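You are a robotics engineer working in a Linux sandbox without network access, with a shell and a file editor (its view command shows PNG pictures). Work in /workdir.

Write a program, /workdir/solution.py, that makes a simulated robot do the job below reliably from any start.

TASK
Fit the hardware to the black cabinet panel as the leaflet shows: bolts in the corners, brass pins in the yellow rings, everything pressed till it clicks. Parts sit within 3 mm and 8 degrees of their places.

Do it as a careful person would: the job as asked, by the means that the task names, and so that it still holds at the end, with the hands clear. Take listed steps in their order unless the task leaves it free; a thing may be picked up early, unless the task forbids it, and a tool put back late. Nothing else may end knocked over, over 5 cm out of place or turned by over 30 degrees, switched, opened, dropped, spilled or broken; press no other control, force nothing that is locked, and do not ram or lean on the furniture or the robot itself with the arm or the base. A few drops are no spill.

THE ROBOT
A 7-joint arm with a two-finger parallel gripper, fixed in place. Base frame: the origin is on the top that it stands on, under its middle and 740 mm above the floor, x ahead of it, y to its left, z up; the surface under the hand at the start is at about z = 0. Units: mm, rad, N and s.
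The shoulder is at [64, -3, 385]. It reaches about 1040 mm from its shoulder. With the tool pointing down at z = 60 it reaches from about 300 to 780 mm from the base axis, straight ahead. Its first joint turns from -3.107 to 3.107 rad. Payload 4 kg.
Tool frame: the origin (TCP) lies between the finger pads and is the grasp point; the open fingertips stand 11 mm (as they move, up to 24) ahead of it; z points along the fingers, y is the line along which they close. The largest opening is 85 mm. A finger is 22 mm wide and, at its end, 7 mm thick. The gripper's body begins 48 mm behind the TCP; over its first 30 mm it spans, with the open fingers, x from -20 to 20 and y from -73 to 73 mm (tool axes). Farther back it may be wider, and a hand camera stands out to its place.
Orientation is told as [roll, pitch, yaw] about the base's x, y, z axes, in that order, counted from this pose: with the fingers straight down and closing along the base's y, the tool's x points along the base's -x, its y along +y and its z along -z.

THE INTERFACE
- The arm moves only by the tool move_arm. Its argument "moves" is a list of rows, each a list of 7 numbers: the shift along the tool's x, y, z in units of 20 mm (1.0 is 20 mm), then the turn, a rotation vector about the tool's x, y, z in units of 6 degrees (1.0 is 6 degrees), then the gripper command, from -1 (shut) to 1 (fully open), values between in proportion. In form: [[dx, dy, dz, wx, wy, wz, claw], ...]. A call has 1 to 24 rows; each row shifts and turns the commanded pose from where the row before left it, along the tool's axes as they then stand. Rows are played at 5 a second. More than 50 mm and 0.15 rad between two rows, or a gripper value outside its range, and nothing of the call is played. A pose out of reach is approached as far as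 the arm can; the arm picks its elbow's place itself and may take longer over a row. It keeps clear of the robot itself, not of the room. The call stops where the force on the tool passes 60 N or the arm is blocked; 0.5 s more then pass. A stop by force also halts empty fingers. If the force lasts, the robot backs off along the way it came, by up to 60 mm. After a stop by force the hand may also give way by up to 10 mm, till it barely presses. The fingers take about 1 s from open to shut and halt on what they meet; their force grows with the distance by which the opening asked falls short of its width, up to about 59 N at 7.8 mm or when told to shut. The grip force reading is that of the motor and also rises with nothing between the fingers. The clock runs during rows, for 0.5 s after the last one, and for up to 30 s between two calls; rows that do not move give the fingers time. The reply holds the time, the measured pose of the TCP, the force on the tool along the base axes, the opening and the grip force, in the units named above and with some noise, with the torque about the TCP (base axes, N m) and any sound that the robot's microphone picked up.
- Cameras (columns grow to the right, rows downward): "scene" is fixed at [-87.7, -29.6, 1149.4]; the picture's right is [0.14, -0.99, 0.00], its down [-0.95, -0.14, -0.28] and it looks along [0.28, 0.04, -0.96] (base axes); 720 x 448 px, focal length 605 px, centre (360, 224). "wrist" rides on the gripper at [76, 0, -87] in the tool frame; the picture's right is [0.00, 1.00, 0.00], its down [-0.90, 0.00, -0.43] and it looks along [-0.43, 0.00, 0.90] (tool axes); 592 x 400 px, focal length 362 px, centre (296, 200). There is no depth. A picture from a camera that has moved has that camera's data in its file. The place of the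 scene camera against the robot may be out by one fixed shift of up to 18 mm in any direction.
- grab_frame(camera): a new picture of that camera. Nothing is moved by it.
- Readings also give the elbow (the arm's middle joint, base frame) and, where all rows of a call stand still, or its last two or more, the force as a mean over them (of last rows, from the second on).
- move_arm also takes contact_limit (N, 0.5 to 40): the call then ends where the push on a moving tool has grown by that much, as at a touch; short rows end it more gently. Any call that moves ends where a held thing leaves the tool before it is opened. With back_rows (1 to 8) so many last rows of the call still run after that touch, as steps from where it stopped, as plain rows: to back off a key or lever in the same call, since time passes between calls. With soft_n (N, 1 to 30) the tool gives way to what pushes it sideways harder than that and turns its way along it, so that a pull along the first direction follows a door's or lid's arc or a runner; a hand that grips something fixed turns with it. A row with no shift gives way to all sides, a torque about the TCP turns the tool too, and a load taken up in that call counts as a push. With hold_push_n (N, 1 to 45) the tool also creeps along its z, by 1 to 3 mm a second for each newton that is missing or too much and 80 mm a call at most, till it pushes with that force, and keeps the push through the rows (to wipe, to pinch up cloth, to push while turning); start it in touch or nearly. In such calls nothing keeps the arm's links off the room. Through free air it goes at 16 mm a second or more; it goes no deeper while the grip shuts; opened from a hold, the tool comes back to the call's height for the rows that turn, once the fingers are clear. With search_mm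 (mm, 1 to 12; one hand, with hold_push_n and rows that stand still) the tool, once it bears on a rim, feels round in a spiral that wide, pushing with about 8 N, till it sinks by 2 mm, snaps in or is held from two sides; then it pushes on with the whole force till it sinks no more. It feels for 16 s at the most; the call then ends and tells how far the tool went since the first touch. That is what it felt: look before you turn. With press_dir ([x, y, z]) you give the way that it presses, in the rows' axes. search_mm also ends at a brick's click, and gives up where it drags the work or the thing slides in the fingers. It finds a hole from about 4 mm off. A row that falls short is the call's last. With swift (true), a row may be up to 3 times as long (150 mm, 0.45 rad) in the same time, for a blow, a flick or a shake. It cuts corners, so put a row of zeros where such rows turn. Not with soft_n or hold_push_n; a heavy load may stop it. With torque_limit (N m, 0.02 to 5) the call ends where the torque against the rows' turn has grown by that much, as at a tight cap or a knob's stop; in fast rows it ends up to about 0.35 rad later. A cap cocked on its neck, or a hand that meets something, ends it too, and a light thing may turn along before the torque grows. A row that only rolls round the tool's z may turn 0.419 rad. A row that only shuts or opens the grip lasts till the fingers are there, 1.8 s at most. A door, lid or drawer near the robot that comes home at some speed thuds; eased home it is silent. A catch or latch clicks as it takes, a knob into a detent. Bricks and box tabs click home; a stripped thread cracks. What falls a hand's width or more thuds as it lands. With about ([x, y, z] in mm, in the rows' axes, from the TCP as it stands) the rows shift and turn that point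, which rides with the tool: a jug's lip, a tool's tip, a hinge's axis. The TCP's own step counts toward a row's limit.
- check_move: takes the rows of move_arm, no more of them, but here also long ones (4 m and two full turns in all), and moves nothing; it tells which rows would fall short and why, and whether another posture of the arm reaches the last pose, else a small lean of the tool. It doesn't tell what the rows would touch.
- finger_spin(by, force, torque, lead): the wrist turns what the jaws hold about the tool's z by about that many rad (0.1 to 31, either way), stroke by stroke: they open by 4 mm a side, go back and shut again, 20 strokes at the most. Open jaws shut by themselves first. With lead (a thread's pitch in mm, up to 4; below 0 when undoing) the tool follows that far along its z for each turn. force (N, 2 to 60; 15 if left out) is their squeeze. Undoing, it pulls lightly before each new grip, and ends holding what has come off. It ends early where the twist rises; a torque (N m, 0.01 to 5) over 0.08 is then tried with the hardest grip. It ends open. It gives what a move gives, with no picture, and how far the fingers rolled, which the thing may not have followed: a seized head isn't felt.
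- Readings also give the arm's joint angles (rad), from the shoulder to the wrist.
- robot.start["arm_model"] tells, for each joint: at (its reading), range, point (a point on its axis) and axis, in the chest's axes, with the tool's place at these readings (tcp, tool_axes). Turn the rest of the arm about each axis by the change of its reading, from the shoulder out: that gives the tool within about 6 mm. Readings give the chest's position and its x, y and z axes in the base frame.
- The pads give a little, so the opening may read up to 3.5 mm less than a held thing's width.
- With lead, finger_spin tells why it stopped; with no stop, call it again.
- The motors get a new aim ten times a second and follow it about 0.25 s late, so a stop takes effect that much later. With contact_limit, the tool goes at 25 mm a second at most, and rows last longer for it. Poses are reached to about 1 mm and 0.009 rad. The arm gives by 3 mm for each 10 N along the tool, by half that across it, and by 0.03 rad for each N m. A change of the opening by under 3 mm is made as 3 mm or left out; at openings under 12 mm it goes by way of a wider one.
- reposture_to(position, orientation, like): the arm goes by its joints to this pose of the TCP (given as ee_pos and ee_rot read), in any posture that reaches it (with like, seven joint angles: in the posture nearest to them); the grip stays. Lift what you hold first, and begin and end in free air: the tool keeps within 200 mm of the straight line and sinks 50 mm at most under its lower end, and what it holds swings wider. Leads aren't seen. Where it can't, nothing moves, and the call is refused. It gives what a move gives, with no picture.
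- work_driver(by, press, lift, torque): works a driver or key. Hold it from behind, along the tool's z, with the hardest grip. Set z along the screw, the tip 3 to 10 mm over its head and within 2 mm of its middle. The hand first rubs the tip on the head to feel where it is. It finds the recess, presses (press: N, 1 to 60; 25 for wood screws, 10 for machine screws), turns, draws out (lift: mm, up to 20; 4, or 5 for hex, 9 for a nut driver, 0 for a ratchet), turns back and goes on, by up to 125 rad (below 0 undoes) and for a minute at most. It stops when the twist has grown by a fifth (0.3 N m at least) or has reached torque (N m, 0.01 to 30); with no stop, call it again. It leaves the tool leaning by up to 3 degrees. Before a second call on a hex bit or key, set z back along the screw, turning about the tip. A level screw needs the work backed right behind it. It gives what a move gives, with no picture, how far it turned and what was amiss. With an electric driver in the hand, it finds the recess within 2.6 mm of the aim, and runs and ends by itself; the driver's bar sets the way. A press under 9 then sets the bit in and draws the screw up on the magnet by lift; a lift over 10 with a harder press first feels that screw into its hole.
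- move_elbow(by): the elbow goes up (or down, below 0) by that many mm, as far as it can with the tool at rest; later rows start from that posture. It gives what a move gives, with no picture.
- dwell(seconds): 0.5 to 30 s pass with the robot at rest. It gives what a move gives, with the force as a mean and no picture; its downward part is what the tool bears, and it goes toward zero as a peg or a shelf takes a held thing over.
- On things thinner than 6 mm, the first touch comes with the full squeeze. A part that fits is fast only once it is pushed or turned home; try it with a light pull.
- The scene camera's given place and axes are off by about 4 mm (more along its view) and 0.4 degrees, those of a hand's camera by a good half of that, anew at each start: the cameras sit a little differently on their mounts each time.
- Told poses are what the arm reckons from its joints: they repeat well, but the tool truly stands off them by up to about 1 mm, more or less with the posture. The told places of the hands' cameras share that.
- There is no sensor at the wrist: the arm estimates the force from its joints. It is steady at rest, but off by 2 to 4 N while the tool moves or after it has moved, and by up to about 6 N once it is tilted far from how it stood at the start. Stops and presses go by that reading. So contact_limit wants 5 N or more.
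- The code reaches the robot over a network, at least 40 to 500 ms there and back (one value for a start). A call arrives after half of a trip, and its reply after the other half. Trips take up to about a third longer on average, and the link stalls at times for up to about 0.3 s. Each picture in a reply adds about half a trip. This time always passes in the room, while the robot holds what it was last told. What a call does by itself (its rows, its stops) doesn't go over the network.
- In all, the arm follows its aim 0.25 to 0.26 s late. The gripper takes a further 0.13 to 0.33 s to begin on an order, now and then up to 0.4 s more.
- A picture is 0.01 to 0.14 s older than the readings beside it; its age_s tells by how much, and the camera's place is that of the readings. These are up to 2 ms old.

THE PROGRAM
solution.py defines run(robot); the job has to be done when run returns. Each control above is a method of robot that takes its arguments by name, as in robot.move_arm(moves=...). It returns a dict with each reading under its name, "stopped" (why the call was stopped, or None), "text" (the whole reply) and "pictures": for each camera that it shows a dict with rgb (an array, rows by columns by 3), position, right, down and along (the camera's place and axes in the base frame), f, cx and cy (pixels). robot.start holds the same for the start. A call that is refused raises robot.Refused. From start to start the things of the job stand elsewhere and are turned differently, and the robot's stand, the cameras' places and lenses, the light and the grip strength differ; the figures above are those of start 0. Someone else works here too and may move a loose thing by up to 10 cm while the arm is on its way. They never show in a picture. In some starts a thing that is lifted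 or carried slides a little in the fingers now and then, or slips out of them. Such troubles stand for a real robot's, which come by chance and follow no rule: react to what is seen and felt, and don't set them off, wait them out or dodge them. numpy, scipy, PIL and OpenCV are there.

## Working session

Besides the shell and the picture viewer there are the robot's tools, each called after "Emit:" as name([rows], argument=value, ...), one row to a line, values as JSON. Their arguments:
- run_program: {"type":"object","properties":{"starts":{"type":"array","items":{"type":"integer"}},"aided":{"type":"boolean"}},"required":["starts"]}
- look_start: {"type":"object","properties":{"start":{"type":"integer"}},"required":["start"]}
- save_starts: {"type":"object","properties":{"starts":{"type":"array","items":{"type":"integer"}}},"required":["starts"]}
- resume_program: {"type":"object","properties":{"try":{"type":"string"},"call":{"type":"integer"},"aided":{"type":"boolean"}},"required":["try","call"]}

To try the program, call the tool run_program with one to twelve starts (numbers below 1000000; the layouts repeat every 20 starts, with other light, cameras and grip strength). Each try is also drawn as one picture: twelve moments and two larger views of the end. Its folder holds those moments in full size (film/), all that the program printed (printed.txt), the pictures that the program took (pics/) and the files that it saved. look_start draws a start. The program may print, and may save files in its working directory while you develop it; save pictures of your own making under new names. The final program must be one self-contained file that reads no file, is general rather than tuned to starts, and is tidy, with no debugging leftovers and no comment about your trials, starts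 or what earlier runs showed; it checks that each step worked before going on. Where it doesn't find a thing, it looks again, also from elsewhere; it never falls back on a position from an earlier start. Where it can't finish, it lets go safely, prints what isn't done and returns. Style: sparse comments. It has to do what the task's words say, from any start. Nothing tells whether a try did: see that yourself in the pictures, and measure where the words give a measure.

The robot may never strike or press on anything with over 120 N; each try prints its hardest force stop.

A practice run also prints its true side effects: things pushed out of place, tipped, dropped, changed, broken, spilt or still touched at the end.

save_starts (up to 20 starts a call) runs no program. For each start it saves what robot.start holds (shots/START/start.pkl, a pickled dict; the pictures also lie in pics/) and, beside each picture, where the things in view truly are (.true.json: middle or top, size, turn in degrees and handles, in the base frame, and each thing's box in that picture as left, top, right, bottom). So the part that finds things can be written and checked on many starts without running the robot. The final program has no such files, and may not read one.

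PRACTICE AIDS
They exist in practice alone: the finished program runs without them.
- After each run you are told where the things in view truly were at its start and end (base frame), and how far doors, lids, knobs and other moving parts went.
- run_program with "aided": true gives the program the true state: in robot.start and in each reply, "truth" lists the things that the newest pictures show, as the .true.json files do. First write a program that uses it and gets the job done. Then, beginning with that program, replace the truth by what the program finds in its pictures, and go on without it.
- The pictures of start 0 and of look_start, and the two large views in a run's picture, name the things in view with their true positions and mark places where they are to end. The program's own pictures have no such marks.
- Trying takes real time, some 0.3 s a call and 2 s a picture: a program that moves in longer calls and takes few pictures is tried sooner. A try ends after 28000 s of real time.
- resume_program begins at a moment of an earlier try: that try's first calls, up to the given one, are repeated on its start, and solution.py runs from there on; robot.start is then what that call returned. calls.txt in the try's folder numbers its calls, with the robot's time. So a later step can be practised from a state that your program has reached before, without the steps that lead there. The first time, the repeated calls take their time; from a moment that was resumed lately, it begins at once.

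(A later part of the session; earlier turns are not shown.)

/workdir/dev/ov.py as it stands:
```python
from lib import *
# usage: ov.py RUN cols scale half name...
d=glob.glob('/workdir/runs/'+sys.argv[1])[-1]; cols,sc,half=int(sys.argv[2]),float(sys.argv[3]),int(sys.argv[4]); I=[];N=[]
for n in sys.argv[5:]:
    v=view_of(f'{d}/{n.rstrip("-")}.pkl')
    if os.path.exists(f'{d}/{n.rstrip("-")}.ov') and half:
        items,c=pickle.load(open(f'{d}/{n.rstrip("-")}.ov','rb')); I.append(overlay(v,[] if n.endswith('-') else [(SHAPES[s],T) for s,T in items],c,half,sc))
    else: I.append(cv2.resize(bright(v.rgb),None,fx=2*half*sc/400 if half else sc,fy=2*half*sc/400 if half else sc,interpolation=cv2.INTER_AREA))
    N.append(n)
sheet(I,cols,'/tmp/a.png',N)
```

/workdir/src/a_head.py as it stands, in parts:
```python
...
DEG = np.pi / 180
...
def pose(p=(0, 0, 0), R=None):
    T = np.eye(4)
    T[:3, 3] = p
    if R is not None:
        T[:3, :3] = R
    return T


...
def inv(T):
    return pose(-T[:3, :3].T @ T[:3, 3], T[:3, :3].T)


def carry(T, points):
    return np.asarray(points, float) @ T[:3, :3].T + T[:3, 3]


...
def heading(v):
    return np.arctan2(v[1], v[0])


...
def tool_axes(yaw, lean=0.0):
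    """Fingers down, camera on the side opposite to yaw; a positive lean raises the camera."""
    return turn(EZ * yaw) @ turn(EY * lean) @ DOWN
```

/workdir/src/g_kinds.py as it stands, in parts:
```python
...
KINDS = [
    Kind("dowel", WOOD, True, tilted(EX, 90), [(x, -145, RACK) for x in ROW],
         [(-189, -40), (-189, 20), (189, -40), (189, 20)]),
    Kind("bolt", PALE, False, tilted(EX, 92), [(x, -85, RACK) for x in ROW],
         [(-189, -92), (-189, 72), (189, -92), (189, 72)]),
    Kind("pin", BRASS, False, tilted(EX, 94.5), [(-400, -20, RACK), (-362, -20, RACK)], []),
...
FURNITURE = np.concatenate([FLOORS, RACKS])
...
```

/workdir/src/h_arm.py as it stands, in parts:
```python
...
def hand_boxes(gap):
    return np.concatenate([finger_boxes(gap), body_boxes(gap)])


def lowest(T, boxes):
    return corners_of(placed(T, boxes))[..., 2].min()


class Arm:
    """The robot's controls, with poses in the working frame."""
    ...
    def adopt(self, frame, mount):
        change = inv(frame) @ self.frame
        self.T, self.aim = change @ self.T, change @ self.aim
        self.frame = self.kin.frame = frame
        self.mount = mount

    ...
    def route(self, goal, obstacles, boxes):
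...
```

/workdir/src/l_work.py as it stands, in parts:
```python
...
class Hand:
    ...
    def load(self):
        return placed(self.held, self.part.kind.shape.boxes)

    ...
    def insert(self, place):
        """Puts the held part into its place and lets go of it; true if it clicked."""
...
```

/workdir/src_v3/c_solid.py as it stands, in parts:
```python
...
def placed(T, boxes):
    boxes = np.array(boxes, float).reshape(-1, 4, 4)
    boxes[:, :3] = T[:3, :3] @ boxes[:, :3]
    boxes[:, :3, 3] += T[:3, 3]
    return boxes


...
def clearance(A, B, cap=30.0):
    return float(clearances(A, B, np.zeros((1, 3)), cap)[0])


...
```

Emit:
run_program(starts=[282,287,288,289,291,299], aided=true)

```text
start 282: the program ran to its end; ended at 3605 s after 2231 calls; force stops 2, the hardest at 60 N; side effects: none; picture: runs/024_start282/film.png
truly, at the start (base frame, mm): wooden dowel middle [181.0, 125.0, 19.0], turned -41.0 degrees; connecting bolt middle [245.0, 415.0, 39.0], turned -90.0 degrees; connecting bolt middle [245.0, 370.0, 39.0], turned -90.0 degrees; connecting bolt middle [245.0, 325.0, 39.0], turned -90.0 degrees; connecting bolt middle [245.0, 280.0, 39.0], turned -90.0 degrees; brass shelf pin middle [487.0, 315.0, 5.0], turned -65.0 degrees; back panel clip middle [310.0, 335.0, 31.0], turned -90.0 degrees; back panel clip middle [360.0, 252.0, 22.0], turned -23.0 degrees; cross plate middle [143.0, -442.0, 10.0], turned -51.0 degrees; cross plate middle [133.0, -355.0, 17.0], turned -161.0 degrees; door hinge middle [323.0, -298.0, 26.0], turned -64.0 degrees; door hinge middle [289.0, -427.0, 21.0], turned -152.0 degrees; hinge cover middle [423.0, -260.0, 32.0], turned -90.0 degrees; hinge cover middle [423.0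, -360.0, 32.0], turned -90.0 degrees; wall hanger middle [460.0, 435.0, 29.0], turned 11.0 degrees; hanger cover middle [405.0, 300.0, 25.0], turned -90.0 degrees
truly, at the end (base frame, mm): wooden dowel middle [290.0, -169.0, 36.0], turned 178.0 degrees; wooden dowel middle [350.0, -169.0, 36.0], turned -42.0 degrees; wooden dowel middle [350.0, 209.0, 36.0], turned 135.0 degrees; connecting bolt middle [402.0, -169.0, 45.0], turned -135.0 degrees; connecting bolt middle [402.0, 209.0, 46.0], turned 74.0 degrees; connecting bolt middle [238.0, -169.0, 45.0], turned 122.0 degrees; connecting bolt middle [238.0, 209.0, 46.0], turned 89.0 degrees; brass shelf pin middle [237.0, 20.0, 36.0], turned 135.0 degrees; brass shelf pin middle [396.0, 20.0, 36.0], turned -60.0 degrees; back panel clip middle [428.0, 130.0, 37.0], turned 91.0 degrees; back panel clip middle [428.0, -35.0, 37.0], turned -90.0 degrees; cross plate middle [237.0, 142.0, 33.0], turned 90.0 degrees; cross plate middle [237.0, -102.0, 33.0], turned -90.0 degrees; door hinge middle [208.0, -102.0, 43.0], turned -90.0 degrees; door hinge middle [208.0, 142.0, 43.0], turned -90.0 degrees; hinge cover middle [237.0, 142.0, 56.0], turned -90.0 degrees
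dowel: the part has slipped out
pin: the part has slipped out
hanger cover: the part has shifted in the fingers
hanger cover: the part is not where it was
hanger cover: the part is not where it was
hanger cover: the part is not where it was
hanger cover: the part is not where it was
hanger cover: the part has moved
hanger cover: the part is not where it was
hanger cover: the fingers did not find the part
hanger cover: the part is not where it was
hanger cover: the fingers did not find the part
hanger cover: the part is not where it was
Not done: hanger cover 1

start 287: the program ran to its end; ended at 1756 s after 1279 calls; force stops 0; side effects: none; picture: runs/024_start287/film.png
truly, at the start (base frame, mm): wooden dowel middle [355.0, 444.0, 19.0], turned -68.0 degrees; wooden dowel middle [447.0, 481.0, 19.0], turned 33.0 degrees; wooden dowel middle [180.0, 153.0, 19.0], turned 77.0 degrees; wooden dowel middle [348.0, 419.0, 19.0], turned -45.0 degrees; connecting bolt middle [245.0, 515.0, 39.0], turned -90.0 degrees; connecting bolt middle [245.0, 470.0, 39.0], turned -90.0 degrees; connecting bolt middle [245.0, 425.0, 39.0], turned -90.0 degrees; brass shelf pin middle [341.0, 529.0, 20.0], turned 118.0 degrees; brass shelf pin middle [144.0, 585.0, 5.0], turned 44.0 degrees; back panel clip middle [310.0, 435.0, 31.0], turned -90.0 degrees; back panel clip middle [341.0, 369.0, 22.0], turned 107.0 degrees; cross plate middle [98.0, -248.0, 10.0], turned -16.0 degrees; door hinge middle [250.0, -336.0, 21.0], turned -173.0 degrees; wall hanger middle [469.0, 415.0, 29.0], turned -179.0 degrees; hanger cover middle [405.0, 400.0, 25.0], turned -90.0 degrees; hardware leaflet middle [608.0, 110.0, 133.0], turned -89.0 degrees
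truly, at the end (base frame, mm): wooden dowel middle [350.0, -69.0, 36.0], turned 2.0 degrees; connecting bolt middle [402.0, 309.0, 46.0], turned -90.0 degrees; connecting bolt middle [402.0, -69.0, 45.0], turned -75.0 degrees; brass shelf pin middle [396.0, 120.0, 36.0], turned -101.0 degrees; back panel clip middle [428.0, 230.0, 37.0], turned 90.0 degrees; back panel clip middle [428.0, 65.0, 37.0], turned 90.0 degrees; cross plate middle [237.0, 242.0, 33.0], turned 90.0 degrees; cross plate middle [237.0, -2.0, 33.0], turned 90.0 degrees; door hinge middle [208.0, 242.0, 43.0], turned -90.0 degrees; door hinge middle [208.0, -2.0, 43.0], turned -90.0 degrees; hinge cover middle [237.0, 242.0, 56.0], turned -90.0 degrees; hinge cover middle [237.0, -2.0, 56.0], turned -90.0 degrees; wall hanger middle [417.0, -15.0, 37.0], turned -90.0 degrees; hanger cover middle [396.0, -15.0, 43.0], turned -90.0 degrees; cabinet panel middle [330.0, 120.0, 24.0], turned -90.0 degrees; hardware kit board middle [305.0, 120.0, 15.0], turned -90.0 degrees
dowel: the part has moved
dowel: the part is not where it was
pin: the fingers did not find the part
pin: the fingers met something
All parts are fitted.

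start 288: the program ran to its end; ended at 2853 s after 1962 calls; force stops 0; side effects: none; picture: runs/024_start288/film.png
truly, at the start (base frame, mm): back panel clip middle [342.0, 188.0, 22.0], turned -102.0 degrees; back panel clip middle [344.0, 120.0, 22.0], turned -45.0 degrees; cross plate middle [185.0, -410.0, 27.0], turned -90.0 degrees; cross plate middle [305.0, -585.0, 21.0], turned 47.0 degrees; door hinge middle [282.0, -439.0, 26.0], turned 44.0 degrees; door hinge middle [169.0, -597.0, 11.0], turned 64.0 degrees; hinge cover middle [423.0, -410.0, 32.0], turned -90.0 degrees; hinge cover middle [423.0, -510.0, 32.0], turned -90.0 degrees; wall hanger middle [460.0, 270.0, 32.0], turned 67.0 degrees; hanger cover middle [405.0, 150.0, 25.0], turned -90.0 degrees; cabinet panel middle [330.0, -130.0, 24.0], turned -90.0 degrees; hardware kit board middle [305.0, -130.0, 15.0], turned -90.0 degrees; hardware leaflet middle [598.0, -117.0, 133.0], turned -93.0 degrees
truly, at the end (base frame, mm): connecting bolt middle [239.0, 58.0, 45.0], turned -120.0 degrees; connecting bolt middle [239.0, -320.0, 45.0], turned 161.0 degrees; connecting bolt middle [403.0, -320.0, 45.0], turned -162.0 degrees; brass shelf pin middle [374.0, 250.0, 26.0], turned 97.0 degrees; back panel clip middle [429.0, -21.0, 37.0], turned 90.0 degrees; back panel clip middle [429.0, -186.0, 37.0], turned 90.0 degrees; cross plate middle [238.0, -9.0, 33.0], turned -91.0 degrees; cross plate middle [238.0, -253.0, 33.0], turned 90.0 degrees; door hinge middle [209.0, -9.0, 43.0], turned -90.0 degrees; door hinge middle [209.0, -253.0, 43.0], turned -90.0 degrees; hinge cover middle [238.0, -9.0, 56.0], turned -90.0 degrees; hinge cover middle [238.0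, -253.0, 56.0], turned -90.0 degrees; wall hanger middle [418.0, -266.0, 37.0], turned -90.0 degrees; hanger cover middle [397.0, -266.0, 43.0], turned -90.0 degrees; cabinet panel middle [331.0, -131.0, 24.0], turned -90.0 degrees; hardware kit board middle [305.0, -130.0, 15.0], turned -90.0 degrees
pin: the part is not where it was
hinge: the part has slipped out
pin: the part is not where it was
Not done: pin 2

start 289: the program ran to its end; ended at 3254 s after 2086 calls; force stops 1, the hardest at 60 N; side effects: none; picture: runs/024_start289/film.png
truly, at the start (base frame, mm): wooden dowel middle [430.0, 387.0, 19.0], turned -91.0 degrees; connecting bolt middle [245.0, 520.0, 39.0], turned -90.0 degrees; connecting bolt middle [245.0, 430.0, 39.0], turned -90.0 degrees; back panel clip middle [350.0, 482.0, 22.0], turned 83.0 degrees; back panel clip middle [310.0, 428.0, 31.0], turned -90.0 degrees; cross plate middle [180.0, -286.0, 10.0], turned 5.0 degrees; cross plate middle [132.0, -206.0, 17.0], turned -167.0 degrees; door hinge middle [301.0, -110.0, 28.0], turned -90.0 degrees; door hinge middle [272.0, -186.0, 26.0], turned 94.0 degrees; hinge cover middle [423.0, -110.0, 32.0], turned -90.0 degrees; hinge cover middle [423.0, -210.0, 32.0], turned -90.0 degrees; wall hanger middle [488.0, 604.0, 18.0], turned -31.0 degrees; hanger cover middle [405.0, 450.0, 25.0], turned -90.0 degrees; hardware leaflet middle [591.0, 89.0, 133.0], turned -90.0 degrees; cabinet panel middle [330.0, 170.0, 24.0], turned -90.0 degrees; hardware kit board middle [305.0, 170.0, 15.0], turned -90.0 degrees
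truly, at the end (base frame, mm): wooden dowel middle [351.0, -19.0, 36.0], turned -75.0 degrees; wooden dowel middle [291.0, -19.0, 36.0], turned 14.0 degrees; connecting bolt middle [403.0, -19.0, 46.0], turned 135.0 degrees; connecting bolt middle [403.0, 359.0, 45.0], turned 180.0 degrees; connecting bolt middle [239.0, -19.0, 45.0], turned -180.0 degrees; brass shelf pin middle [238.0, 170.0, 36.0], turned 27.0 degrees; brass shelf pin middle [187.0, 143.0, 20.0], turned 35.0 degrees; back panel clip middle [429.0, 115.0, 37.0], turned -90.0 degrees; back panel clip middle [429.0, 280.0, 37.0], turned -90.0 degrees; cross plate middle [238.0, 48.0, 33.0], turned 90.0 degrees; cross plate middle [238.0, 292.0, 33.0], turned -90.0 degrees; door hinge middle [209.0, 292.0, 43.0], turned -90.0 degrees; door hinge middle [209.0, 48.0, 43.0], turned -90.0 degrees; hinge cover middle [238.0, 48.0, 56.0], turned -90.0 degrees; hinge cover middle [238.0, 292.0, 56.0], turned 90.0 degrees; wall hanger middle [418.0, 35.0, 37.0], turned -89.0 degrees
dowel: the fingers met something
pin: the part has slipped out
pin: there is no way to take the part
pin: there is no way to take the part
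pin: there is no way to take the part
pin: there is no way to take the part
pin: there is no way to take the part
pin: there is no way to take the part
pin: there is no way to take the part
pin: there is no way to take the part
pin: there is no way to take the part
pin: there is no way to take the part
pin: there is no way to take the part
pin: there is no way to take the part
pin: there is no way to take the part
pin: there is no way to take the part
pin: there is no way to take the part
pin: there is no way to take the part
pin: there is no way to take the part
pin: there is no way to take the part
pin: there is no way to take the part
hinge cover: the part has slipped out
hinge cover: the part is not where it was
pin: there is no way to take the part
pin: there is no way to take the part
pin: there is no way to take the part
pin: there is no way to take the part
pin: there is no way to take the part
pin: there is no way to take the part
pin: there is no way to take the part
pin: there is no way to take the part
pin: there is no way to take the part
pin: there is no way to take the part
pin: there is no way to take the part
pin: there is no way to take the part
pin: there is no way to take the part
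pin: there is no way to take the part
pin: there is no way to take the part
pin: there is no way to take the part
pin: there is no way to take the part
pin: there is no way to take the part
pin: there is no way to take the part
Not done: pin 2

start 291: the program ran to its end; ended at 1530 s after 1119 calls; force stops 0; side effects: none; picture: runs/024_start291/film.png
truly, at the start (base frame, mm): wooden dowel middle [346.0, 240.0, 19.0], turned -98.0 degrees; wooden dowel middle [127.0, 316.0, 4.0], turned 160.0 degrees; wooden dowel middle [448.0, 103.0, 19.0], turned 55.0 degrees; connecting bolt middle [245.0, 265.0, 39.0], turned -90.0 degrees; connecting bolt middle [245.0, 220.0, 39.0], turned -90.0 degrees; connecting bolt middle [245.0, 175.0, 39.0], turned -90.0 degrees; connecting bolt middle [245.0, 130.0, 39.0], turned -90.0 degrees; brass shelf pin middle [179.0, 300.0, 20.0], turned 151.0 degrees; brass shelf pin middle [349.0, 197.0, 20.0], turned -64.0 degrees; back panel clip middle [353.0, 95.0, 22.0], turned 86.0 degrees; back panel clip middle [310.0, 128.0, 31.0], turned -90.0 degrees; cross plate middle [185.0, -410.0, 27.0], turned -90.0 degrees; cross plate middle [131.0, -480.0, 10.0], turned 90.0 degrees; door hinge middle [301.0, -410.0, 28.0], turned -90.0 degrees; door hinge middle [251.0, -563.0, 20.0], turned -46.0 degrees; hinge cover middle [423.0, -410.0, 32.0], turned -90.0 degrees
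truly, at the end (base frame, mm): wooden dowel middle [350.0, -320.0, 36.0], turned 72.0 degrees; wooden dowel middle [290.0, -320.0, 36.0], turned 15.0 degrees; connecting bolt middle [239.0, 58.0, 45.0], turned -135.0 degrees; connecting bolt middle [403.0, 58.0, 45.0], turned -150.0 degrees; connecting bolt middle [238.0, -320.0, 45.0], turned 150.0 degrees; connecting bolt middle [402.0, -320.0, 45.0], turned -159.0 degrees; back panel clip middle [429.0, -21.0, 37.0], turned -90.0 degrees; cross plate middle [238.0, -9.0, 33.0], turned -90.0 degrees; cross plate middle [237.0, -253.0, 33.0], turned 90.0 degrees; door hinge middle [208.0, -253.0, 43.0], turned -90.0 degrees; door hinge middle [209.0, -9.0, 43.0], turned -90.0 degrees; hinge cover middle [237.0, -253.0, 56.0], turned 90.0 degrees; hinge cover middle [238.0, -9.0, 56.0], turned -91.0 degrees; cabinet panel middle [331.0, -131.0, 24.0], turned -90.0 degrees; hardware kit board middle [305.0, -130.0, 15.0], turned -90.0 degrees; hardware leaflet middle [608.0, -186.0, 133.0], turned -89.0 degrees
All parts are fitted.

start 299: the program ran to its end; ended at 3053 s after 1637 calls; force stops 3, the hardest at 60 N; side effects: window door is still touched; picture: runs/024_start299/film.png
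truly, at the start (base frame, mm): wooden dowel middle [447.0, 400.0, 19.0], turned 0.0 degrees; wooden dowel middle [319.0, 448.0, 19.0], turned 41.0 degrees; wooden dowel middle [345.0, 323.0, 19.0], turned -16.0 degrees; brass shelf pin middle [462.0, 257.0, 20.0], turned 26.0 degrees; brass shelf pin middle [468.0, 369.0, 20.0], turned 58.0 degrees; back panel clip middle [310.0, 335.0, 31.0], turned -90.0 degrees; back panel clip middle [390.0, 247.0, 22.0], turned 117.0 degrees; cross plate middle [103.0, -400.0, 10.0], turned -157.0 degrees; cross plate middle [219.0, -421.0, 17.0], turned 36.0 degrees; door hinge middle [301.0, -260.0, 28.0], turned -90.0 degrees; door hinge middle [311.0, -426.0, 21.0], turned 164.0 degrees; hinge cover middle [423.0, -260.0, 32.0], turned -90.0 degrees; hinge cover middle [423.0, -360.0, 32.0], turned -90.0 degrees; wall hanger middle [485.0, 445.0, 18.0], turned -81.0 degrees; hanger cover middle [405.0, 300.0, 25.0], turned -90.0 degrees; hardware leaflet middle [598.0, -4.0, 133.0], turned -93.0 degrees
truly, at the end (base frame, mm): back panel clip middle [274.0, 464.0, 31.0], turned -86.0 degrees; back panel clip middle [362.0, -79.0, 22.0], turned 13.0 degrees; cross plate middle [103.0, -400.0, 10.0], turned -157.0 degrees; cross plate middle [217.0, -416.0, 10.0], turned 47.0 degrees; door hinge middle [305.0, -129.0, 28.0], turned -86.0 degrees; door hinge middle [320.0, -369.0, 11.0], turned 166.0 degrees; hinge cover middle [426.0, -122.0, 32.0], turned -86.0 degrees; hinge cover middle [433.0, -222.0, 32.0], turned -86.0 degrees; wall hanger middle [463.0, 552.0, 14.0], turned -154.0 degrees; hanger cover middle [371.0, 436.0, 25.0], turned -87.0 degrees; balcony door middle [-495.0, 724.0, 312.0], turned to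 -0.0 degrees (shut 0.0, open 80.0)
truly, parts that move: balcony door turns from 0 (shut) to 80 (open) degrees: 0 at the start, 0 to 0 on the way, -0 at the end
clip: the part is not where it was
clip: the part is not where it was
clip: the part is not where it was
clip: the fingers did not find the part
clip: the part is not where it was
clip: the part is not where it was
Not done: dowel 1, dowel 2, dowel 3, dowel 4, bolt 1, bolt 2, bolt 3, bolt 4, pin 1, pin 2, clip 1, clip 2, plate 1, plate 2, hinge 1, hinge 2, hinge cover 1, hinge cover 2, hanger 1, hanger cover 1
```

```bash
cd /workdir; grep -v '    push\|^slack' runs/024_start299/log.txt | head -40 | sed 's/  */ /g;s/out of reach, approached as far as the arm can//' | cut -c1-260; head -30 runs/024_start299/calls.txt | cut -c1-150
```

```text
===== dowel [-189.0 -40.0] 31.8 cpu 2
found [('plate', [-109, 100, 60], 0.23)]
locate pin [-349.0 138.9 19.8] 0.50 -> True [-349.2 138.4 19.9] 0.47 tilt 95 views 24 25
locate plate [-108.9 100.0 59.7] 0.23 -> False [-108.9 100.0 59.7] 0.23 tilt 88 views 26 27
found []
 ! 139.6 [-461.1 167.2 153.5] [ 0.0 0.0 -0.0] [': row 19 (row 19: joint 5, 7 at its end (1 is at the shoulder); short by 7.0 mm and 0.087 rad)']
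 reposture [ 0.9 0.8 0.1 1.6 3.1 -0.3 3.0] [ 0.8 0.8 -0.0 1.6 0.1 0.3 -0.2] True [ 0.8 0.8 -0.0 1.6 0.1 0.3 -0.3]
found [('plate', [594, -359, 20], 0.45)]
locate plate [ 593.6 -358.6 20.3] 0.45 -> False [ 593.6 -358.6 20.3] 0.45 tilt 74 views 62 63
found [('plate', [593, -385, 21], 0.43)]
locate plate [ 593.2 -385.0 21.2] 0.43 -> False [ 593.2 -385.0 21.2] 0.43 tilt 74 views 64 65
found [('plate', [593, -337, 23], 0.43)]
locate plate [ 592.8 -337.3 23.2] 0.43 -> False [ 592.8 -337.3 23.2] 0.43 tilt 74 views 66 67
missing ['plate']
plan dowel [-305.3 -144.2 30.2] 1.9 inf
plan dowel [-380.0 117.8 19.0] 6.3 6.6
plan dowel [-302.6 15.6 18.9] 6.8 6.5
plan dowel [-428.6 -10.6 18.9] inf 6.8
locate dowel [-305.3 -144.2 30.2] 0.73 -> True [-305.2 -144.2 30.2] 0.61 tilt 2 views 68 69
plan dowel [-305.2 -144.2 30.2] 1.9 inf
pick dowel w 8/17 lean -2 cost 1.8 seen 0.72 of 0.61 moved [0.2 0.1 0.0] 0.1 deg c070
gripped 350.6 [-305.3 -144.2 54.4] err [-0.6 -0.1 0.7] 0.004 F [-0.2 0.0 -0.7] gap 7.6 62.5 
inhand 0.33>0.65 [0.6 0.2 0.4] [-0.0 0.4 0.0] truth [-0.4 -0.4 -0.5] tilt 1 yaw 164 c071
poke floor -1.5 lean 0 [ 0.7 -0.2 13.8] 0.006 [ 1.0 -0.0 -0.0]
 ! 381.2 [-189.3 -39.7 60.2] [ 2.0 -0.0 11.0] ['heard: snap']
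entered to -0.1 F 11
stands dowel 0.58 [0.6 0.6 3.8] tilt 2.7 truth [-0.1 0.5 -0.1] tilt 1 yaw 164 c072
===== dowel [-189.0 20.0] 384.5 cpu 65
plan dowel [-380.0 117.8 19.0] 6.4 6.6
plan dowel [-302.6 15.6 18.9] 6.9 6.5
plan dowel [-428.6 -10.6 18.9] inf 6.8
locate dowel [-380.0 117.8 19.0] 0.66 -> True [-379.9 117.5 18.9] 0.49 tilt 90 views 73 74
plan dowel [-379.9 117.5 18.9] 6.5 6.6
pick dowel w 8/17 lean -20 cost 5.3 seen 0.73 of 0.49 moved [-0.0 0.1 0.1] 0.3 deg c075
 floor rise -0.3 F 6.2 lag 3.5
gripped 409.2 [-368.1 117.4 41.3] err [-0.2 -0.5 0.0] 0.004 F [ 0.4 -0.1 0.3] gap 7.6 62.4 
inhand 0.40>0.44 [ 0.8 -0.1 0.6] [0.0 0.3 0.0] truth [0.8 0.1 0.4] tilt 180 yaw -31 c076
poke floor 4.0 lean 70 [-0.2 0.5 14.1] 0.002 [-1.0 1.0 -1.0]
blocked at 11.4 F 12
poke floor 4.0 lean 70 [-0.0 0.4 15.3] 0.002 [-0.0 2.0 -0.0]
1 1.0 s move_arm
2 3.9 s move_arm
3 4.1 s grab_frame
4 6.6 s move_arm
5 7.6 s move_arm
6 9.6 s reposture_to
7 10.6 s move_arm
8 10.8 s grab_frame
9 12.5 s move_arm
10 12.7 s grab_frame
11 15.6 s move_arm
12 15.8 s grab_frame
13 21.7 s move_arm
14 23.4 s move_arm
15 28.6 s reposture_to
16 29.5 s move_arm
17 29.8 s grab_frame
18 31.8 s move_arm
19 32.1 s grab_frame
20 36.3 s move_arm
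21 36.6 s grab_frame
22 38.4 s move_arm
23 38.6 s grab_frame
24 40.9 s move_arm
25 41.2 s grab_frame
26 43.5 s move_arm
27 43.7 s grab_frame
28 45.6 s move_arm
29 45.9 s grab_frame
30 47.9 s move_arm
```

View /workdir/runs/024_start299/film.png

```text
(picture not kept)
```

```bash
cd /workdir; grep -v '    push\|^slack' runs/024_start299/log.txt | awk '/^===== pin/{c++} c>=2' | head -48 | sed 's/  */ /g;s/out of reach, approached as far as the arm can//' | cut -c1-230; echo ...; tail -22 runs/024_start299/log.txt | sed 's/  */ /g;s/out of reach, approached as far as the arm can//' | cut -c1-230
```

```text
===== pin [ 0.0 66.0] 1039.2 cpu 89
locate pin [-349.2 138.4 19.9] 0.47 -> True [-348.9 138.5 19.8] 0.55 tilt 95 views 121 122
plan pin [-348.9 138.5 19.8] inf 7.2
pick pin w 8/17 lean 0 cost 3.2 seen 0.67 of 0.55 moved [-0.4 -0.1 0.0] 1.5 deg c123
 floor rise -0.4 F 7.4 lag 4.9
gripped 1063.4 [-358.7 129.3 40.2] err [-0.8 0.1 1.3] 0.007 F [ 0.6 0.8 -0.3] gap 7.6 62.6 
inhand 0.59>0.66 [0.3 0.1 0.1] [0.0 0.2 0.0] truth [ 0.5 -0.0 -0.1] tilt 95 yaw 134 c124
locate pin [69.5 20.7 37.5] 0.55 -> True [69.2 22.0 37.9] 0.55 tilt 94 views 125 126
plan pin [69.2 22.0 37.9] 5.8 7.2
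pick pin w 8/17 lean 64 cost 5.3 seen 0.67 of 0.55 moved [0.3 0.7 0.1] 0.4 deg c127
 floor rise -0.1 F 7.5 lag 2.7
gripped 1109.7 [49.7 11.0 53.3] err [ 0.3 -0.2 0.0] 0.004 F [0.1 0.2 0.6] gap 7.6 62.6 
inhand 0.30>0.49 [-0.9 -0.1 -0.6] [-0.0 0.3 0.0] truth [-0.3 -0.2 -0.5] tilt 0 yaw 149 c128
poke floor 3.3 lean -30 [-0.3 -0.0 10.9] 0.010 [2.0 1.0 1.0]
entered to 5.1 F 14
stands pin 0.49 [0.3 0.3 6.1] tilt 0.4 truth [0.1 0.2 5.4] tilt 1 yaw 148 c129
press lean 0 [-0.1 -0.5 9.8]
 ! 1156.2 [ 0.3 65.9 70.6] [ 4.0 2.0 17.0] ['heard: snap']
===== clip [-110.0 98.0] 1157.2 cpu 92
plan clip [-315.1 -19.2 31.1] 1.3 inf
plan clip [-227.1 60.6 22.1] inf 4.2
 reposture [ 0.4 0.7 -0.6 2.3 -0.9 -0.3 0.2] [ 0.8 0.6 -0.0 2.3 0.7 -0.2 -1.5] True [ 0.8 0.6 -0.0 2.3 0.6 -0.2 -1.5]
locate clip [-315.1 -19.2 31.1] 0.80 -> True [-359.9 30.2 22.4] 0.57 tilt 91 views 130 133
plan clip [-359.9 30.2 22.4] inf 2.8
pick clip w 28/37 lean -31 cost 4.0 seen 0.75 of 0.57 moved [ 0.4 -0.3 -0.1] 0.5 deg c134
gripped 1199.2 [-364.6 36.6 44.4] err [-3.1 1.2 3.2] 0.006 F [-4.2 1.8 4.9] gap 28.0 62.6 
inhand 0.26>0.78 [-0.2 -0.0 -0.8] [ 0.1 1.5 -0.1] truth [-0.6 -0.3 1.7] tilt 1 yaw 121 c135
locate clip [69.9 19.3 44.7] 0.57 -> False [69.9 19.3 44.7] 0.57 tilt 0 views 136 137
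TROUBLE the part is not where it was
found [('clip', [148, -45, 49], 0.54), ('plate', [-44, 102, 51], 0.34)]
 reposture [ 0.8 0.5 0.4 2.4 -2.4 -0.1 0.1] [ 0.5 0.5 -0.0 2.3 1.3 0.3 2.7] True [ 0.5 0.5 -0.0 2.3 1.3 0.3 2.7]
locate plate [-43.6 101.6 51.4] 0.34 -> False [-43.6 101.6 51.4] 0.34 tilt 80 views 142 143
found [('plate', [-28, 103, 52], 0.44)]
 reposture [-0.5 0.8 -0.9 2.0 -2.4 -0.8 0.3] [ 0.1 0.3 -0.0 1.6 -0.1 1.3 -2.1] True [ 0.1 0.3 0.0 1.6 -0.1 1.3 -2.1]
locate plate [-27.9 102.6 51.7] 0.44 -> False [-27.9 102.6 51.7] 0.44 tilt 80 views 144 145
found [('plate', [23, 102, 51], 0.34)]
locate plate [ 22.7 102.2 51.5] 0.34 -> False [ 22.7 102.2 51.5] 0.34 tilt 99 views 146 147
found [('plate', [142, -4, 55], 0.37)]
locate plate [141.9 -3.6 55.3] 0.37 -> False [141.9 -3.6 55.3] 0.37 tilt 101 views 166 167
found [('plate', [-200, 95, 50], 0.3)]
locate plate [-200.3 94.7 50.4] 0.30 -> False [-200.3 94.7 50.4] 0.30 tilt 89 views 168 169
found [('plate', [-553, 115, 27], 0.3)]
locate plate [-553.0 115.0 27.0] 0.30 -> False [-553.0 115.0 27.0] 0.30 tilt 103 views 170 171
found [('plate', [593, 215, 20], 0.43)]
locate plate [593.3 214.8 20.2] 0.43 -> False [593.3 214.8 20.2] 0.43 tilt 73 views 206 207
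found [('plate', [593, -388, 20], 0.42)]
locate plate [ 592.9 -387.8 20.0] 0.42 -> False [ 592.9 -387.8 20.0] 0.42 tilt 73 views 208 209
found [('plate', [610, 222, 21], 0.41)]
...
===== bolt [-189.0 -92.0] 3021.3 cpu 813
missing ['dowel', 'bolt', 'pin', 'clip', 'plate', 'hinge', 'hinge cover', 'hanger', 'hanger cover']
===== bolt [-189.0 72.0] 3021.3 cpu 832
missing ['dowel', 'bolt', 'pin', 'clip', 'plate', 'hinge', 'hinge cover', 'hanger', 'hanger cover']
===== bolt [189.0 -92.0] 3021.3 cpu 852
missing ['dowel', 'bolt', 'pin', 'clip', 'plate', 'hinge', 'hinge cover', 'hanger', 'hanger cover']
===== bolt [189.0 72.0] 3021.3 cpu 871
missing ['dowel', 'bolt', 'pin', 'clip', 'plate', 'hinge', 'hinge cover', 'hanger', 'hanger cover']
===== pin [ 0.0 -93.0] 3021.3 cpu 891
missing ['dowel', 'bolt', 'pin', 'clip', 'plate', 'hinge', 'hinge cover', 'hanger', 'hanger cover']
===== pin [ 0.0 66.0] 3021.3 cpu 910
missing ['dowel', 'bolt', 'pin', 'clip', 'plate', 'hinge', 'hinge cover', 'hanger', 'hanger cover']
===== clip [-110.0 98.0] 3021.3 cpu 930
missing ['dowel', 'bolt', 'pin', 'clip', 'plate', 'hinge', 'hinge cover', 'hanger', 'hanger cover']
===== clip [55.0 98.0] 3021.3 cpu 950
missing ['dowel', 'bolt', 'pin', 'clip', 'plate', 'hinge', 'hinge cover', 'hanger', 'hanger cover']
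===== plate [-122.0 -93.0] 3021.3 cpu 969
missing ['dowel', 'bolt', 'pin', 'clip', 'plate', 'hinge', 'hinge cover', 'hanger', 'hanger cover']
===== plate [122.0 -93.0] 3021.3 cpu 989
missing ['dowel', 'bolt', 'pin', 'clip', 'plate', 'hinge', 'hinge cover', 'hanger', 'hanger cover']
===== hanger [135.0 66.0] 3021.3 cpu 1008
missing ['dowel', 'bolt', 'pin', 'clip', 'plate', 'hinge', 'hinge cover', 'hanger', 'hanger cover']
```

```bash
cd /workdir; cat > /tmp/q.py <<'E'
import sys; sys.path.insert(0,'/workdir/dev')
from lib import *
d=sys.argv[1]
for n in range(int(sys.argv[2]),int(sys.argv[3])):
    o=pickle.load(open(f'{d}/c{n:03d}.pkl','rb'))
    t=[(x['name'][-9:],np.round(carry(inv(o['frame']),x['centre'])).astype(int).tolist()) for x in o['truth'] if x['name'] in ('cabinet panel','hardware kit board','back panel clip','connecting bolt')]
    print(n,o.get('time'),np.round(o['T'][:3,3]),o['q'].round(1),t)
E
python /tmp/q.py runs/024_start299 128 136 | cut -c1-260; awk '$2>1155 && $2<1200' runs/024_start299/calls.txt | tr '\n' ';'; python dev/ov.py 024_start299 3 0.7 0 c129 c130 c131 c132 c133 c134
```

```text
128 None [-12.  78.  81.] [0.3 0.9 0.  1.7 0.3 0.9 0.3] [('ting bolt', [189, 72, 45]), ('anel clip', [-315, -19, 31]), ('anel clip', [-227, 61, 22])]
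129 None [-23.  90.  87.] [0.3 1.  0.  1.7 0.3 1.  0.3] [('ting bolt', [189, -92, 45]), ('ting bolt', [189, 72, 45]), ('anel clip', [-315, -19, 31]), ('anel clip', [-227, 61, 22])]
130 None [-311.    5.   93.] [ 0.7  0.9 -0.1  1.7 -0.3  0.9  1.3] [('ting bolt', [-314, -119, 45]), ('ting bolt', [-326, 44, 45]), ('anel clip', [-444, -55, 31]), ('anel clip', [-360, 31, 22])]
131 None [-316.  -19.   97.] [ 0.8  0.8 -0.1  2.   0.3  0.4  1.9] [('ting bolt', [-326, 44, 45]), ('anel clip', [-444, -55, 31]), ('anel clip', [-360, 31, 22]), ('net panel', [-132, -15, 24])]
132 None [-360.   29.   88.] [ 0.8  0.9 -0.2  1.7  0.3  0.5  2. ] [('ting bolt', [-326, 44, 45]), ('anel clip', [-444, -55, 31]), ('anel clip', [-360, 31, 22]), ('net panel', [-132, -15, 24]), ('kit board', [-130, -40, 15])]
133 None [-334.   14.   81.] [ 0.9  0.8  0.1  2.3  0.4 -0.5 -1.3] [('ting bolt', [-326, 44, 45]), ('anel clip', [-444, -55, 31]), ('anel clip', [-360, 31, 22]), ('net panel', [-132, -15, 24]), ('kit board', [-130, -40, 15])]
134 None [-372.   53.   72.] [ 0.7  1.3 -0.3  0.9  0.2  1.5 -0.4] [('ting bolt', [63, -94, 45]), ('ting bolt', [-314, -119, 45]), ('ting bolt', [-326, 44, 45]), ('anel clip', [-444, -55, 31]), ('anel clip', [-360, 31, 22])]
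135 None [50.  8. 76.] [ 0.9  1.3 -0.   2.4  1.5  0.9  2.5] [('ting bolt', [52, 69, 45]), ('anel clip', [-444, -55, 31]), ('anel clip', [69, 19, 68]), ('net panel', [-131, -16, 24]), ('kit board', [-130, -40, 15])]
717 1155.2 s move_arm;718 1156.2 s move_arm;719 1157.2 s move_arm;720 1160.0 s move_arm;721 1161.4 s move_arm;722 1163.8 s reposture_to;723 1164.9 s move_arm;724 1165.2 s grab_frame;725 1168.5 s move_arm;726 1168.8 s grab_frame;727 1171.6 s move_arm;728 1171.9 s grab_frame;729 1177.7 s move_arm;730 1179.6 s move_arm;731 1180.7 s move_arm;732 1186.3 s reposture_to;733 1187.7 s move_arm;734 1188.0 s grab_frame;735 1192.7 s move_arm;736 1193.0 s grab_frame;737 1194.7 s move_arm;738 1195.8 s move_arm;739 1196.7 s move_arm;740 1197.7 s move_arm;741 1199.2 s move_arm;
```

View /tmp/a.png

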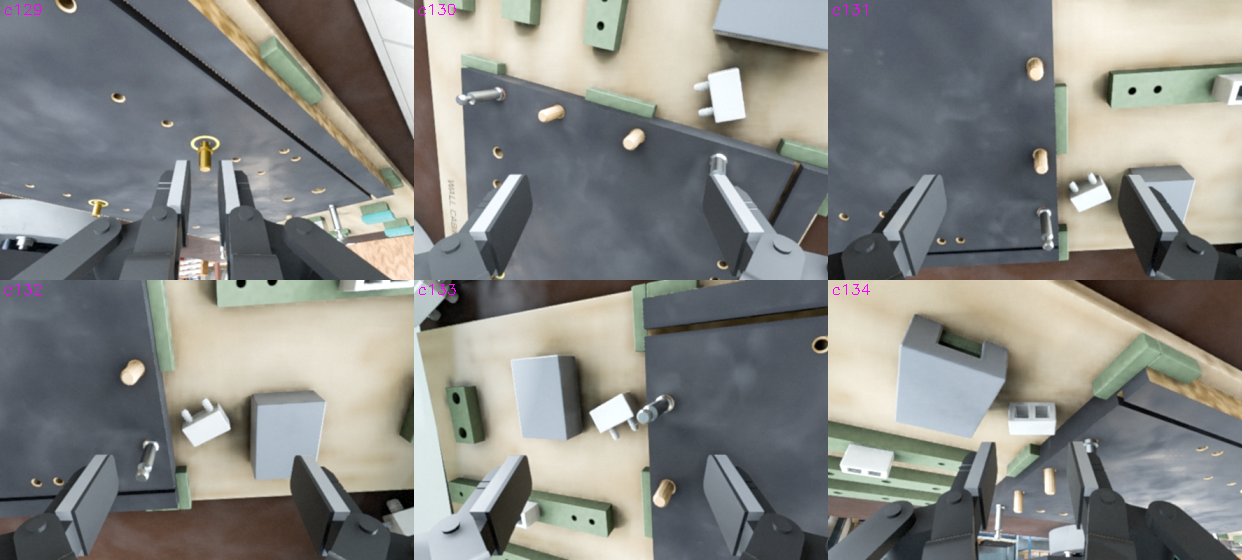

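```bash
cd /workdir; grep -A12 '^stands pin 0.49 \[0.3 0.3 6.1' runs/024_start299/log.txt | cut -c1-140; cat > /tmp/q.py <<'E'
import sys; sys.path.insert(0,'/workdir/dev')
from lib import *
d='runs/024_start299'
a,b=(pickle.load(open(f'{d}/c{n:03d}.pkl','rb')) for n in (129,130))
st=pickle.load(open(sorted(glob.glob('/workdir/shots/*/start.pkl'))[0],'rb'))
class R: start=st
arm=Arm(R); arm.adopt(a['frame'],a['mount'])
obs=np.concatenate([FURNITURE]+[placed(p,k.shape.boxes) for k in KINDS[:3] for p in k.places])
print(heading(-a['T'][:3,0])/DEG,heading(-b['T'][:3,0])/DEG,b['T'][:3,2])
for yaw in (heading(-a['T'][:3,0]),heading(-a['T'][:3,0])+0.5):
    arm.aim=pose((0,66,106),tool_axes(yaw))
    for T in arm.route(b['T'],obs,hand_boxes(85)):
        print(T[:3,3].round(),'low %.0f %.0f'%(lowest(T,hand_boxes(85)),lowest(T,hand_boxes(20))),'room %.0f'%clearance(placed(T,hand_boxes(85)),obs))
    print()
E
python /tmp/q.py
```

```text
stands pin 0.49 [0.3 0.3 6.1] tilt 0.4 truth [0.1 0.2 5.4] tilt 1 yaw 148 c129
press lean 0 [-0.1 -0.5  9.8]
    push h 9.1 aim 9.3 F [2.0 0.0 0.0] xy [0.2 0.5] gap 0.0
    push h 6.7 aim 6.8 F [1.0 0.0 0.0] xy [0.1 0.5] gap 0.0
    push h 6.5 aim 4.3 F [2.0 1.0 5.0] xy [0.1 0.8] gap 0.0
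    push h 6.2 aim 1.8 F [ 1.0  0.0 12.0] xy [0.6 0.9] gap 0.0
    push h 5.4 aim -0.7 F [ 2.0  1.0 16.0] xy [0.2 0.5] gap 0.0
    push h 4.7 aim -3.2 F [ 2.0  1.0 21.0] xy [-0.2  0.7] gap 0.0
   ! 1156.2 [ 0.3 65.9 70.6] [ 4.0  2.0 17.0] ['heard: snap']
    push h 1.1 aim -5.7 F [ 4.0  2.0 17.0] xy [0.4 0.4] gap 0.0
===== clip [-110.0   98.0] 1157.2 cpu 92
plan clip [-315.1  -19.2   31.1] 1.3 inf
plan clip [-227.1   60.6   22.1] inf 4.2
-45.69809003972278 12.800900843134283 [-0.03 -0.36 -0.93]
[  0.  66. 106.] low 95 82 room 30
[-34.  74. 104.] low 91 79 room 30
[-71.  78. 102.] low 87 77 room 30
[-112.   77.  102.] low 85 76 room 30
[-148.   72.  103.] low 84 76 room 30
[-186.   64.  105.] low 84 78 room 27
[-225.   51.  108.] low 84 80 room 21
[-263.   33.  112.] low 86 83 room 30
[-300.   12.  117.] low 89 87 room 30
[-311.    5.  118.] low 90 89 room 30
[-311.    5.   93.] low 65 63 room 30

[-40.  75. 101.] low 87 76 room 30
[-79.  78.  97.] low 81 71 room 30
[-121.   76.   94.] low 76 67 room 30
[-165.   69.   92.] low 71 64 room 30
[-203.   58.   91.] low 68 63 room 22
[-242.   44.   91.] low 66 62 room 30
[-280.   24.   92.] low 65 62 room 30
[-311.    5.   93.] low 65 63 room 30
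```

```bash
cd /workdir; grep -n '60 N\|passed\|blocked\b.*arm\|stopped in' runs/024_start299/log.txt | head -8 | sed 's/  */ /g' | cut -c1-250; n=$(grep -n 'stopped in' runs/024_start299/log.txt | grep -v 'contact\|touch' | head -1 | cut -d: -f1); echo; grep -v '    push\|^slack' runs/024_start299/log.txt | awk '/===== check/{c=1} {print}' | grep -B14 -A22 -m1 'force on the tool' | sed 's/  */ /g;s/out of reach, approached as far as the arm can//' | cut -c1-230
```

```text
86: ! 467.1 [-188.6 20.0 73.9] [ 1.0 -1.0 2.0] ['heard: snap', 'stopped in row 1: the force on the tool passed its limit at 60 N (the readings are from after the stop); the commanded pose is now the measured one']
171: ! 667.4 [188.5 19.1 73.8] [-1.0 -1.0 1.0] ['heard: snap', 'stopped in row 1: the force on the tool passed its limit at 60 N (the readings are from after the stop); the commanded pose is now the measured one']
455: ! 2510.2 [157.4 6.1 63.6] [ 2.0 -2.0 1.0] ['stopped in row 1: the force on the tool passed its limit at 60 N (the readings are from after the stop); the commanded pose is now the measured one']

plan dowel [-302.6 15.6 18.9] 6.9 6.5
plan dowel [-428.6 -10.6 18.9] inf 6.8
locate dowel [-380.0 117.8 19.0] 0.66 -> True [-379.9 117.5 18.9] 0.49 tilt 90 views 73 74
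plan dowel [-379.9 117.5 18.9] 6.5 6.6
pick dowel w 8/17 lean -20 cost 5.3 seen 0.73 of 0.49 moved [-0.0 0.1 0.1] 0.3 deg c075
 floor rise -0.3 F 6.2 lag 3.5
gripped 409.2 [-368.1 117.4 41.3] err [-0.2 -0.5 0.0] 0.004 F [ 0.4 -0.1 0.3] gap 7.6 62.4 
inhand 0.40>0.44 [ 0.8 -0.1 0.6] [0.0 0.3 0.0] truth [0.8 0.1 0.4] tilt 180 yaw -31 c076
poke floor 4.0 lean 70 [-0.2 0.5 14.1] 0.002 [-1.0 1.0 -1.0]
blocked at 11.4 F 12
poke floor 4.0 lean 70 [-0.0 0.4 15.3] 0.002 [-0.0 2.0 -0.0]
entered to 7.0 F 13
stands dowel 0.50 [0.1 0.1 3.8] tilt 0.4 truth [0.0 0.5 9.9] tilt 180 yaw -31 c077
press lean 0 [-0.9 0.7 8.9]
 ! 467.1 [-188.6 20.0 73.9] [ 1.0 -1.0 2.0] ['heard: snap', 'stopped in row 1: the force on the tool passed its limit at 60 N (the readings are from after the stop); the commanded pose is now the measured one']
===== dowel [189.0 -40.0] 468.2 cpu 67
plan dowel [-302.6 15.6 18.9] 6.8 6.5
plan dowel [-428.6 -10.6 18.9] inf 6.8
locate dowel [-428.6 -10.6 18.9] 0.57 -> True [-428.0 -10.1 18.9] 0.69 tilt 90 views 78 79
plan dowel [-428.0 -10.1 18.9] inf 6.8
pick dowel w 8/17 lean 0 cost 3.1 seen 0.77 of 0.69 moved [-0.0 -0.4 0.1] 0.2 deg c080
 floor rise -0.3 F 6.1 lag 2.2
gripped 489.3 [-438.4 -20.8 39.3] err [-0.7 -0.4 0.2] 0.003 F [0.7 0.6 2.0] gap 7.6 62.0 
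inhand 0.24>0.49 [ 1.2 -0.2 0.1] [-0.0 -0.5 -0.1] truth [-0.5 -0.4 0.2] tilt 90 yaw 240 c081
locate dowel [-70.5 19.7 36.7] 0.69 -> True [-71.6 20.1 36.9] 0.60 tilt 90 views 82 83
plan dowel [-71.6 20.1 36.9] 5.2 6.5
pick dowel w 8/17 lean 70 cost 4.7 seen 0.65 of 0.60 moved [-0.3 -0.1 0.2] 0.1 deg c084
 floor rise -0.1 F 7.9 lag 5.5
gripped 554.1 [-56.1 10.5 54.1] err [ 0.6 -1.3 2.2] 0.027 F [ 2.8 -1.6 8.2] gap 7.6 62.7 
inhand 0.36>0.59 [-1.0 0.1 -0.6] [ 0.0 -0.7 -0.0] truth [ 0.3 0.7 -0.6] tilt 179 yaw 31 c085
poke floor 5.4 lean -19 [ 0.1 -0.6 13.7] 0.008 [ 2.0 0.0 -2.0]
entered to 5.6 F 12
stands dowel 0.69 [-0.6 -0.2 6.3] tilt 0.7 truth [-0.1 -0.0 5.9] tilt 179 yaw 30 c086
press lean 0 [0.0 0.9 9.9]
 ! 591.1 [189.5 -39.5 74.4] [ 1.0 0.0 10.0] ['heard: snap']
===== dowel [189.0 20.0] 592.0 cpu 71
locate dowel [-302.6 15.6 18.9] 0.66 -> True [-302.8 15.3 18.9] 0.62 tilt 90 views 87 88
```

```bash
cd /workdir; sed -n '456,700p' runs/024_start299/log.txt | grep -v '    push\|^slack\|^stands\|^missing' | tail -42 | head -32 | sed 's/  */ /g;s/out of reach, approached as far as the arm can//' | cut -c1-240; tail -3 runs/024_start299/calls.txt; python /tmp/q.py >/dev/null; ls runs/024_start299/*.pkl | tail -1
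```

```text
 reposture [ 1.9 1.0 -0.5 1.6 -1.3 -0.9 1.2] [ 2.1 0.9 -0.2 1.6 0.1 0.0 -0.2] False [ 1.9 1.0 -0.5 1.6 -1.3 -0.9 1.2]
 refused it found no way there; nothing moved
 reposture [ 1.9 1.0 -0.5 1.6 -1.3 -0.9 1.2] [ 2.1 0.9 -0.1 1.6 0.4 0.3 -0.6] False [ 1.9 1.0 -0.5 1.6 -1.3 -0.9 1.2]
 refused it found no way there; nothing moved
 reposture [ 1.9 1.0 -0.5 1.6 -1.3 -0.9 1.2] [ 2.1 0.9 -0.1 1.6 0.8 0.5 -1.0] False [ 1.9 1.0 -0.5 1.6 -1.3 -0.9 1.2]
 refused it found no way there; nothing moved
 reposture [ 1.9 1.0 -0.5 1.6 -1.3 -0.9 1.2] [ 2.2 0.9 -0.0 1.6 1.1 0.8 -1.4] False [ 1.9 1.0 -0.5 1.6 -1.3 -0.9 1.2]
locate plate [-607.4 -430.2 23.4] 0.48 -> True [-617.4 -438.7 20.5] 0.51 tilt 90 views 457 457
plan clip [-227.1 60.6 22.1] inf 4.2
plan clip [-444.5 -55.4 30.5] 1.3 inf
locate clip [-444.5 -55.4 30.5] 0.68 -> False [-444.5 -55.4 30.5] 0.68 tilt 1 views 458 457
TROUBLE the part is not where it was
===== clip [55.0 98.0] 3021.3 cpu 608
===== plate [-122.0 -93.0] 3021.3 cpu 629
===== plate [122.0 -93.0] 3021.3 cpu 650
===== hanger [135.0 66.0] 3021.3 cpu 671
===== check 3021.3 cpu 692
locate dowel [-189.0 -40.0 36.0] 0.58 -> False [-189.0 -40.0 36.0] 0.58 tilt 0 views 458 457
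locate dowel [-189.0 20.0 36.0] 0.50 -> False [-189.0 20.0 36.0] 0.50 tilt 0 views 458 457
locate dowel [189.0 -40.0 36.0] 0.69 -> False [189.0 -40.0 36.0] 0.69 tilt 0 views 458 457
locate dowel [189.0 20.0 36.0] 0.60 -> False [189.0 20.0 36.0] 0.60 tilt 0 views 458 457
locate bolt [-189.0 -92.0 45.3] 0.48 -> False [-189.0 -92.0 45.3] 0.48 tilt 0 views 458 457
locate bolt [-189.0 72.0 45.3] 0.45 -> False [-189.0 72.0 45.3] 0.45 tilt 0 views 458 457
locate bolt [189.0 -92.0 45.3] 0.48 -> False [189.0 -92.0 45.3] 0.48 tilt 0 views 458 457
locate bolt [189.0 72.0 45.3] 0.51 -> False [189.0 72.0 45.3] 0.51 tilt 0 views 458 457
locate pin [ 0.0 -93.0 35.5] 0.48 -> False [ 0.0 -93.0 35.5] 0.48 tilt 0 views 458 457
locate pin [ 0.0 66.0 35.5] 0.49 -> False [ 0.0 66.0 35.5] 0.49 tilt 0 views 458 457
===== dowel [-189.0 -40.0] 3021.3 cpu 734
===== dowel [-189.0 20.0] 3021.3 cpu 755
===== dowel [189.0 -40.0] 3021.3 cpu 774
===== dowel [189.0 20.0] 3021.3 cpu 793
===== bolt [-189.0 -92.0] 3021.3 cpu 813
1599 3021.3 s move_arm
1600 3052.3 s move_arm
1601 3053.3 s move_arm
runs/024_start299/c457.pkl
```

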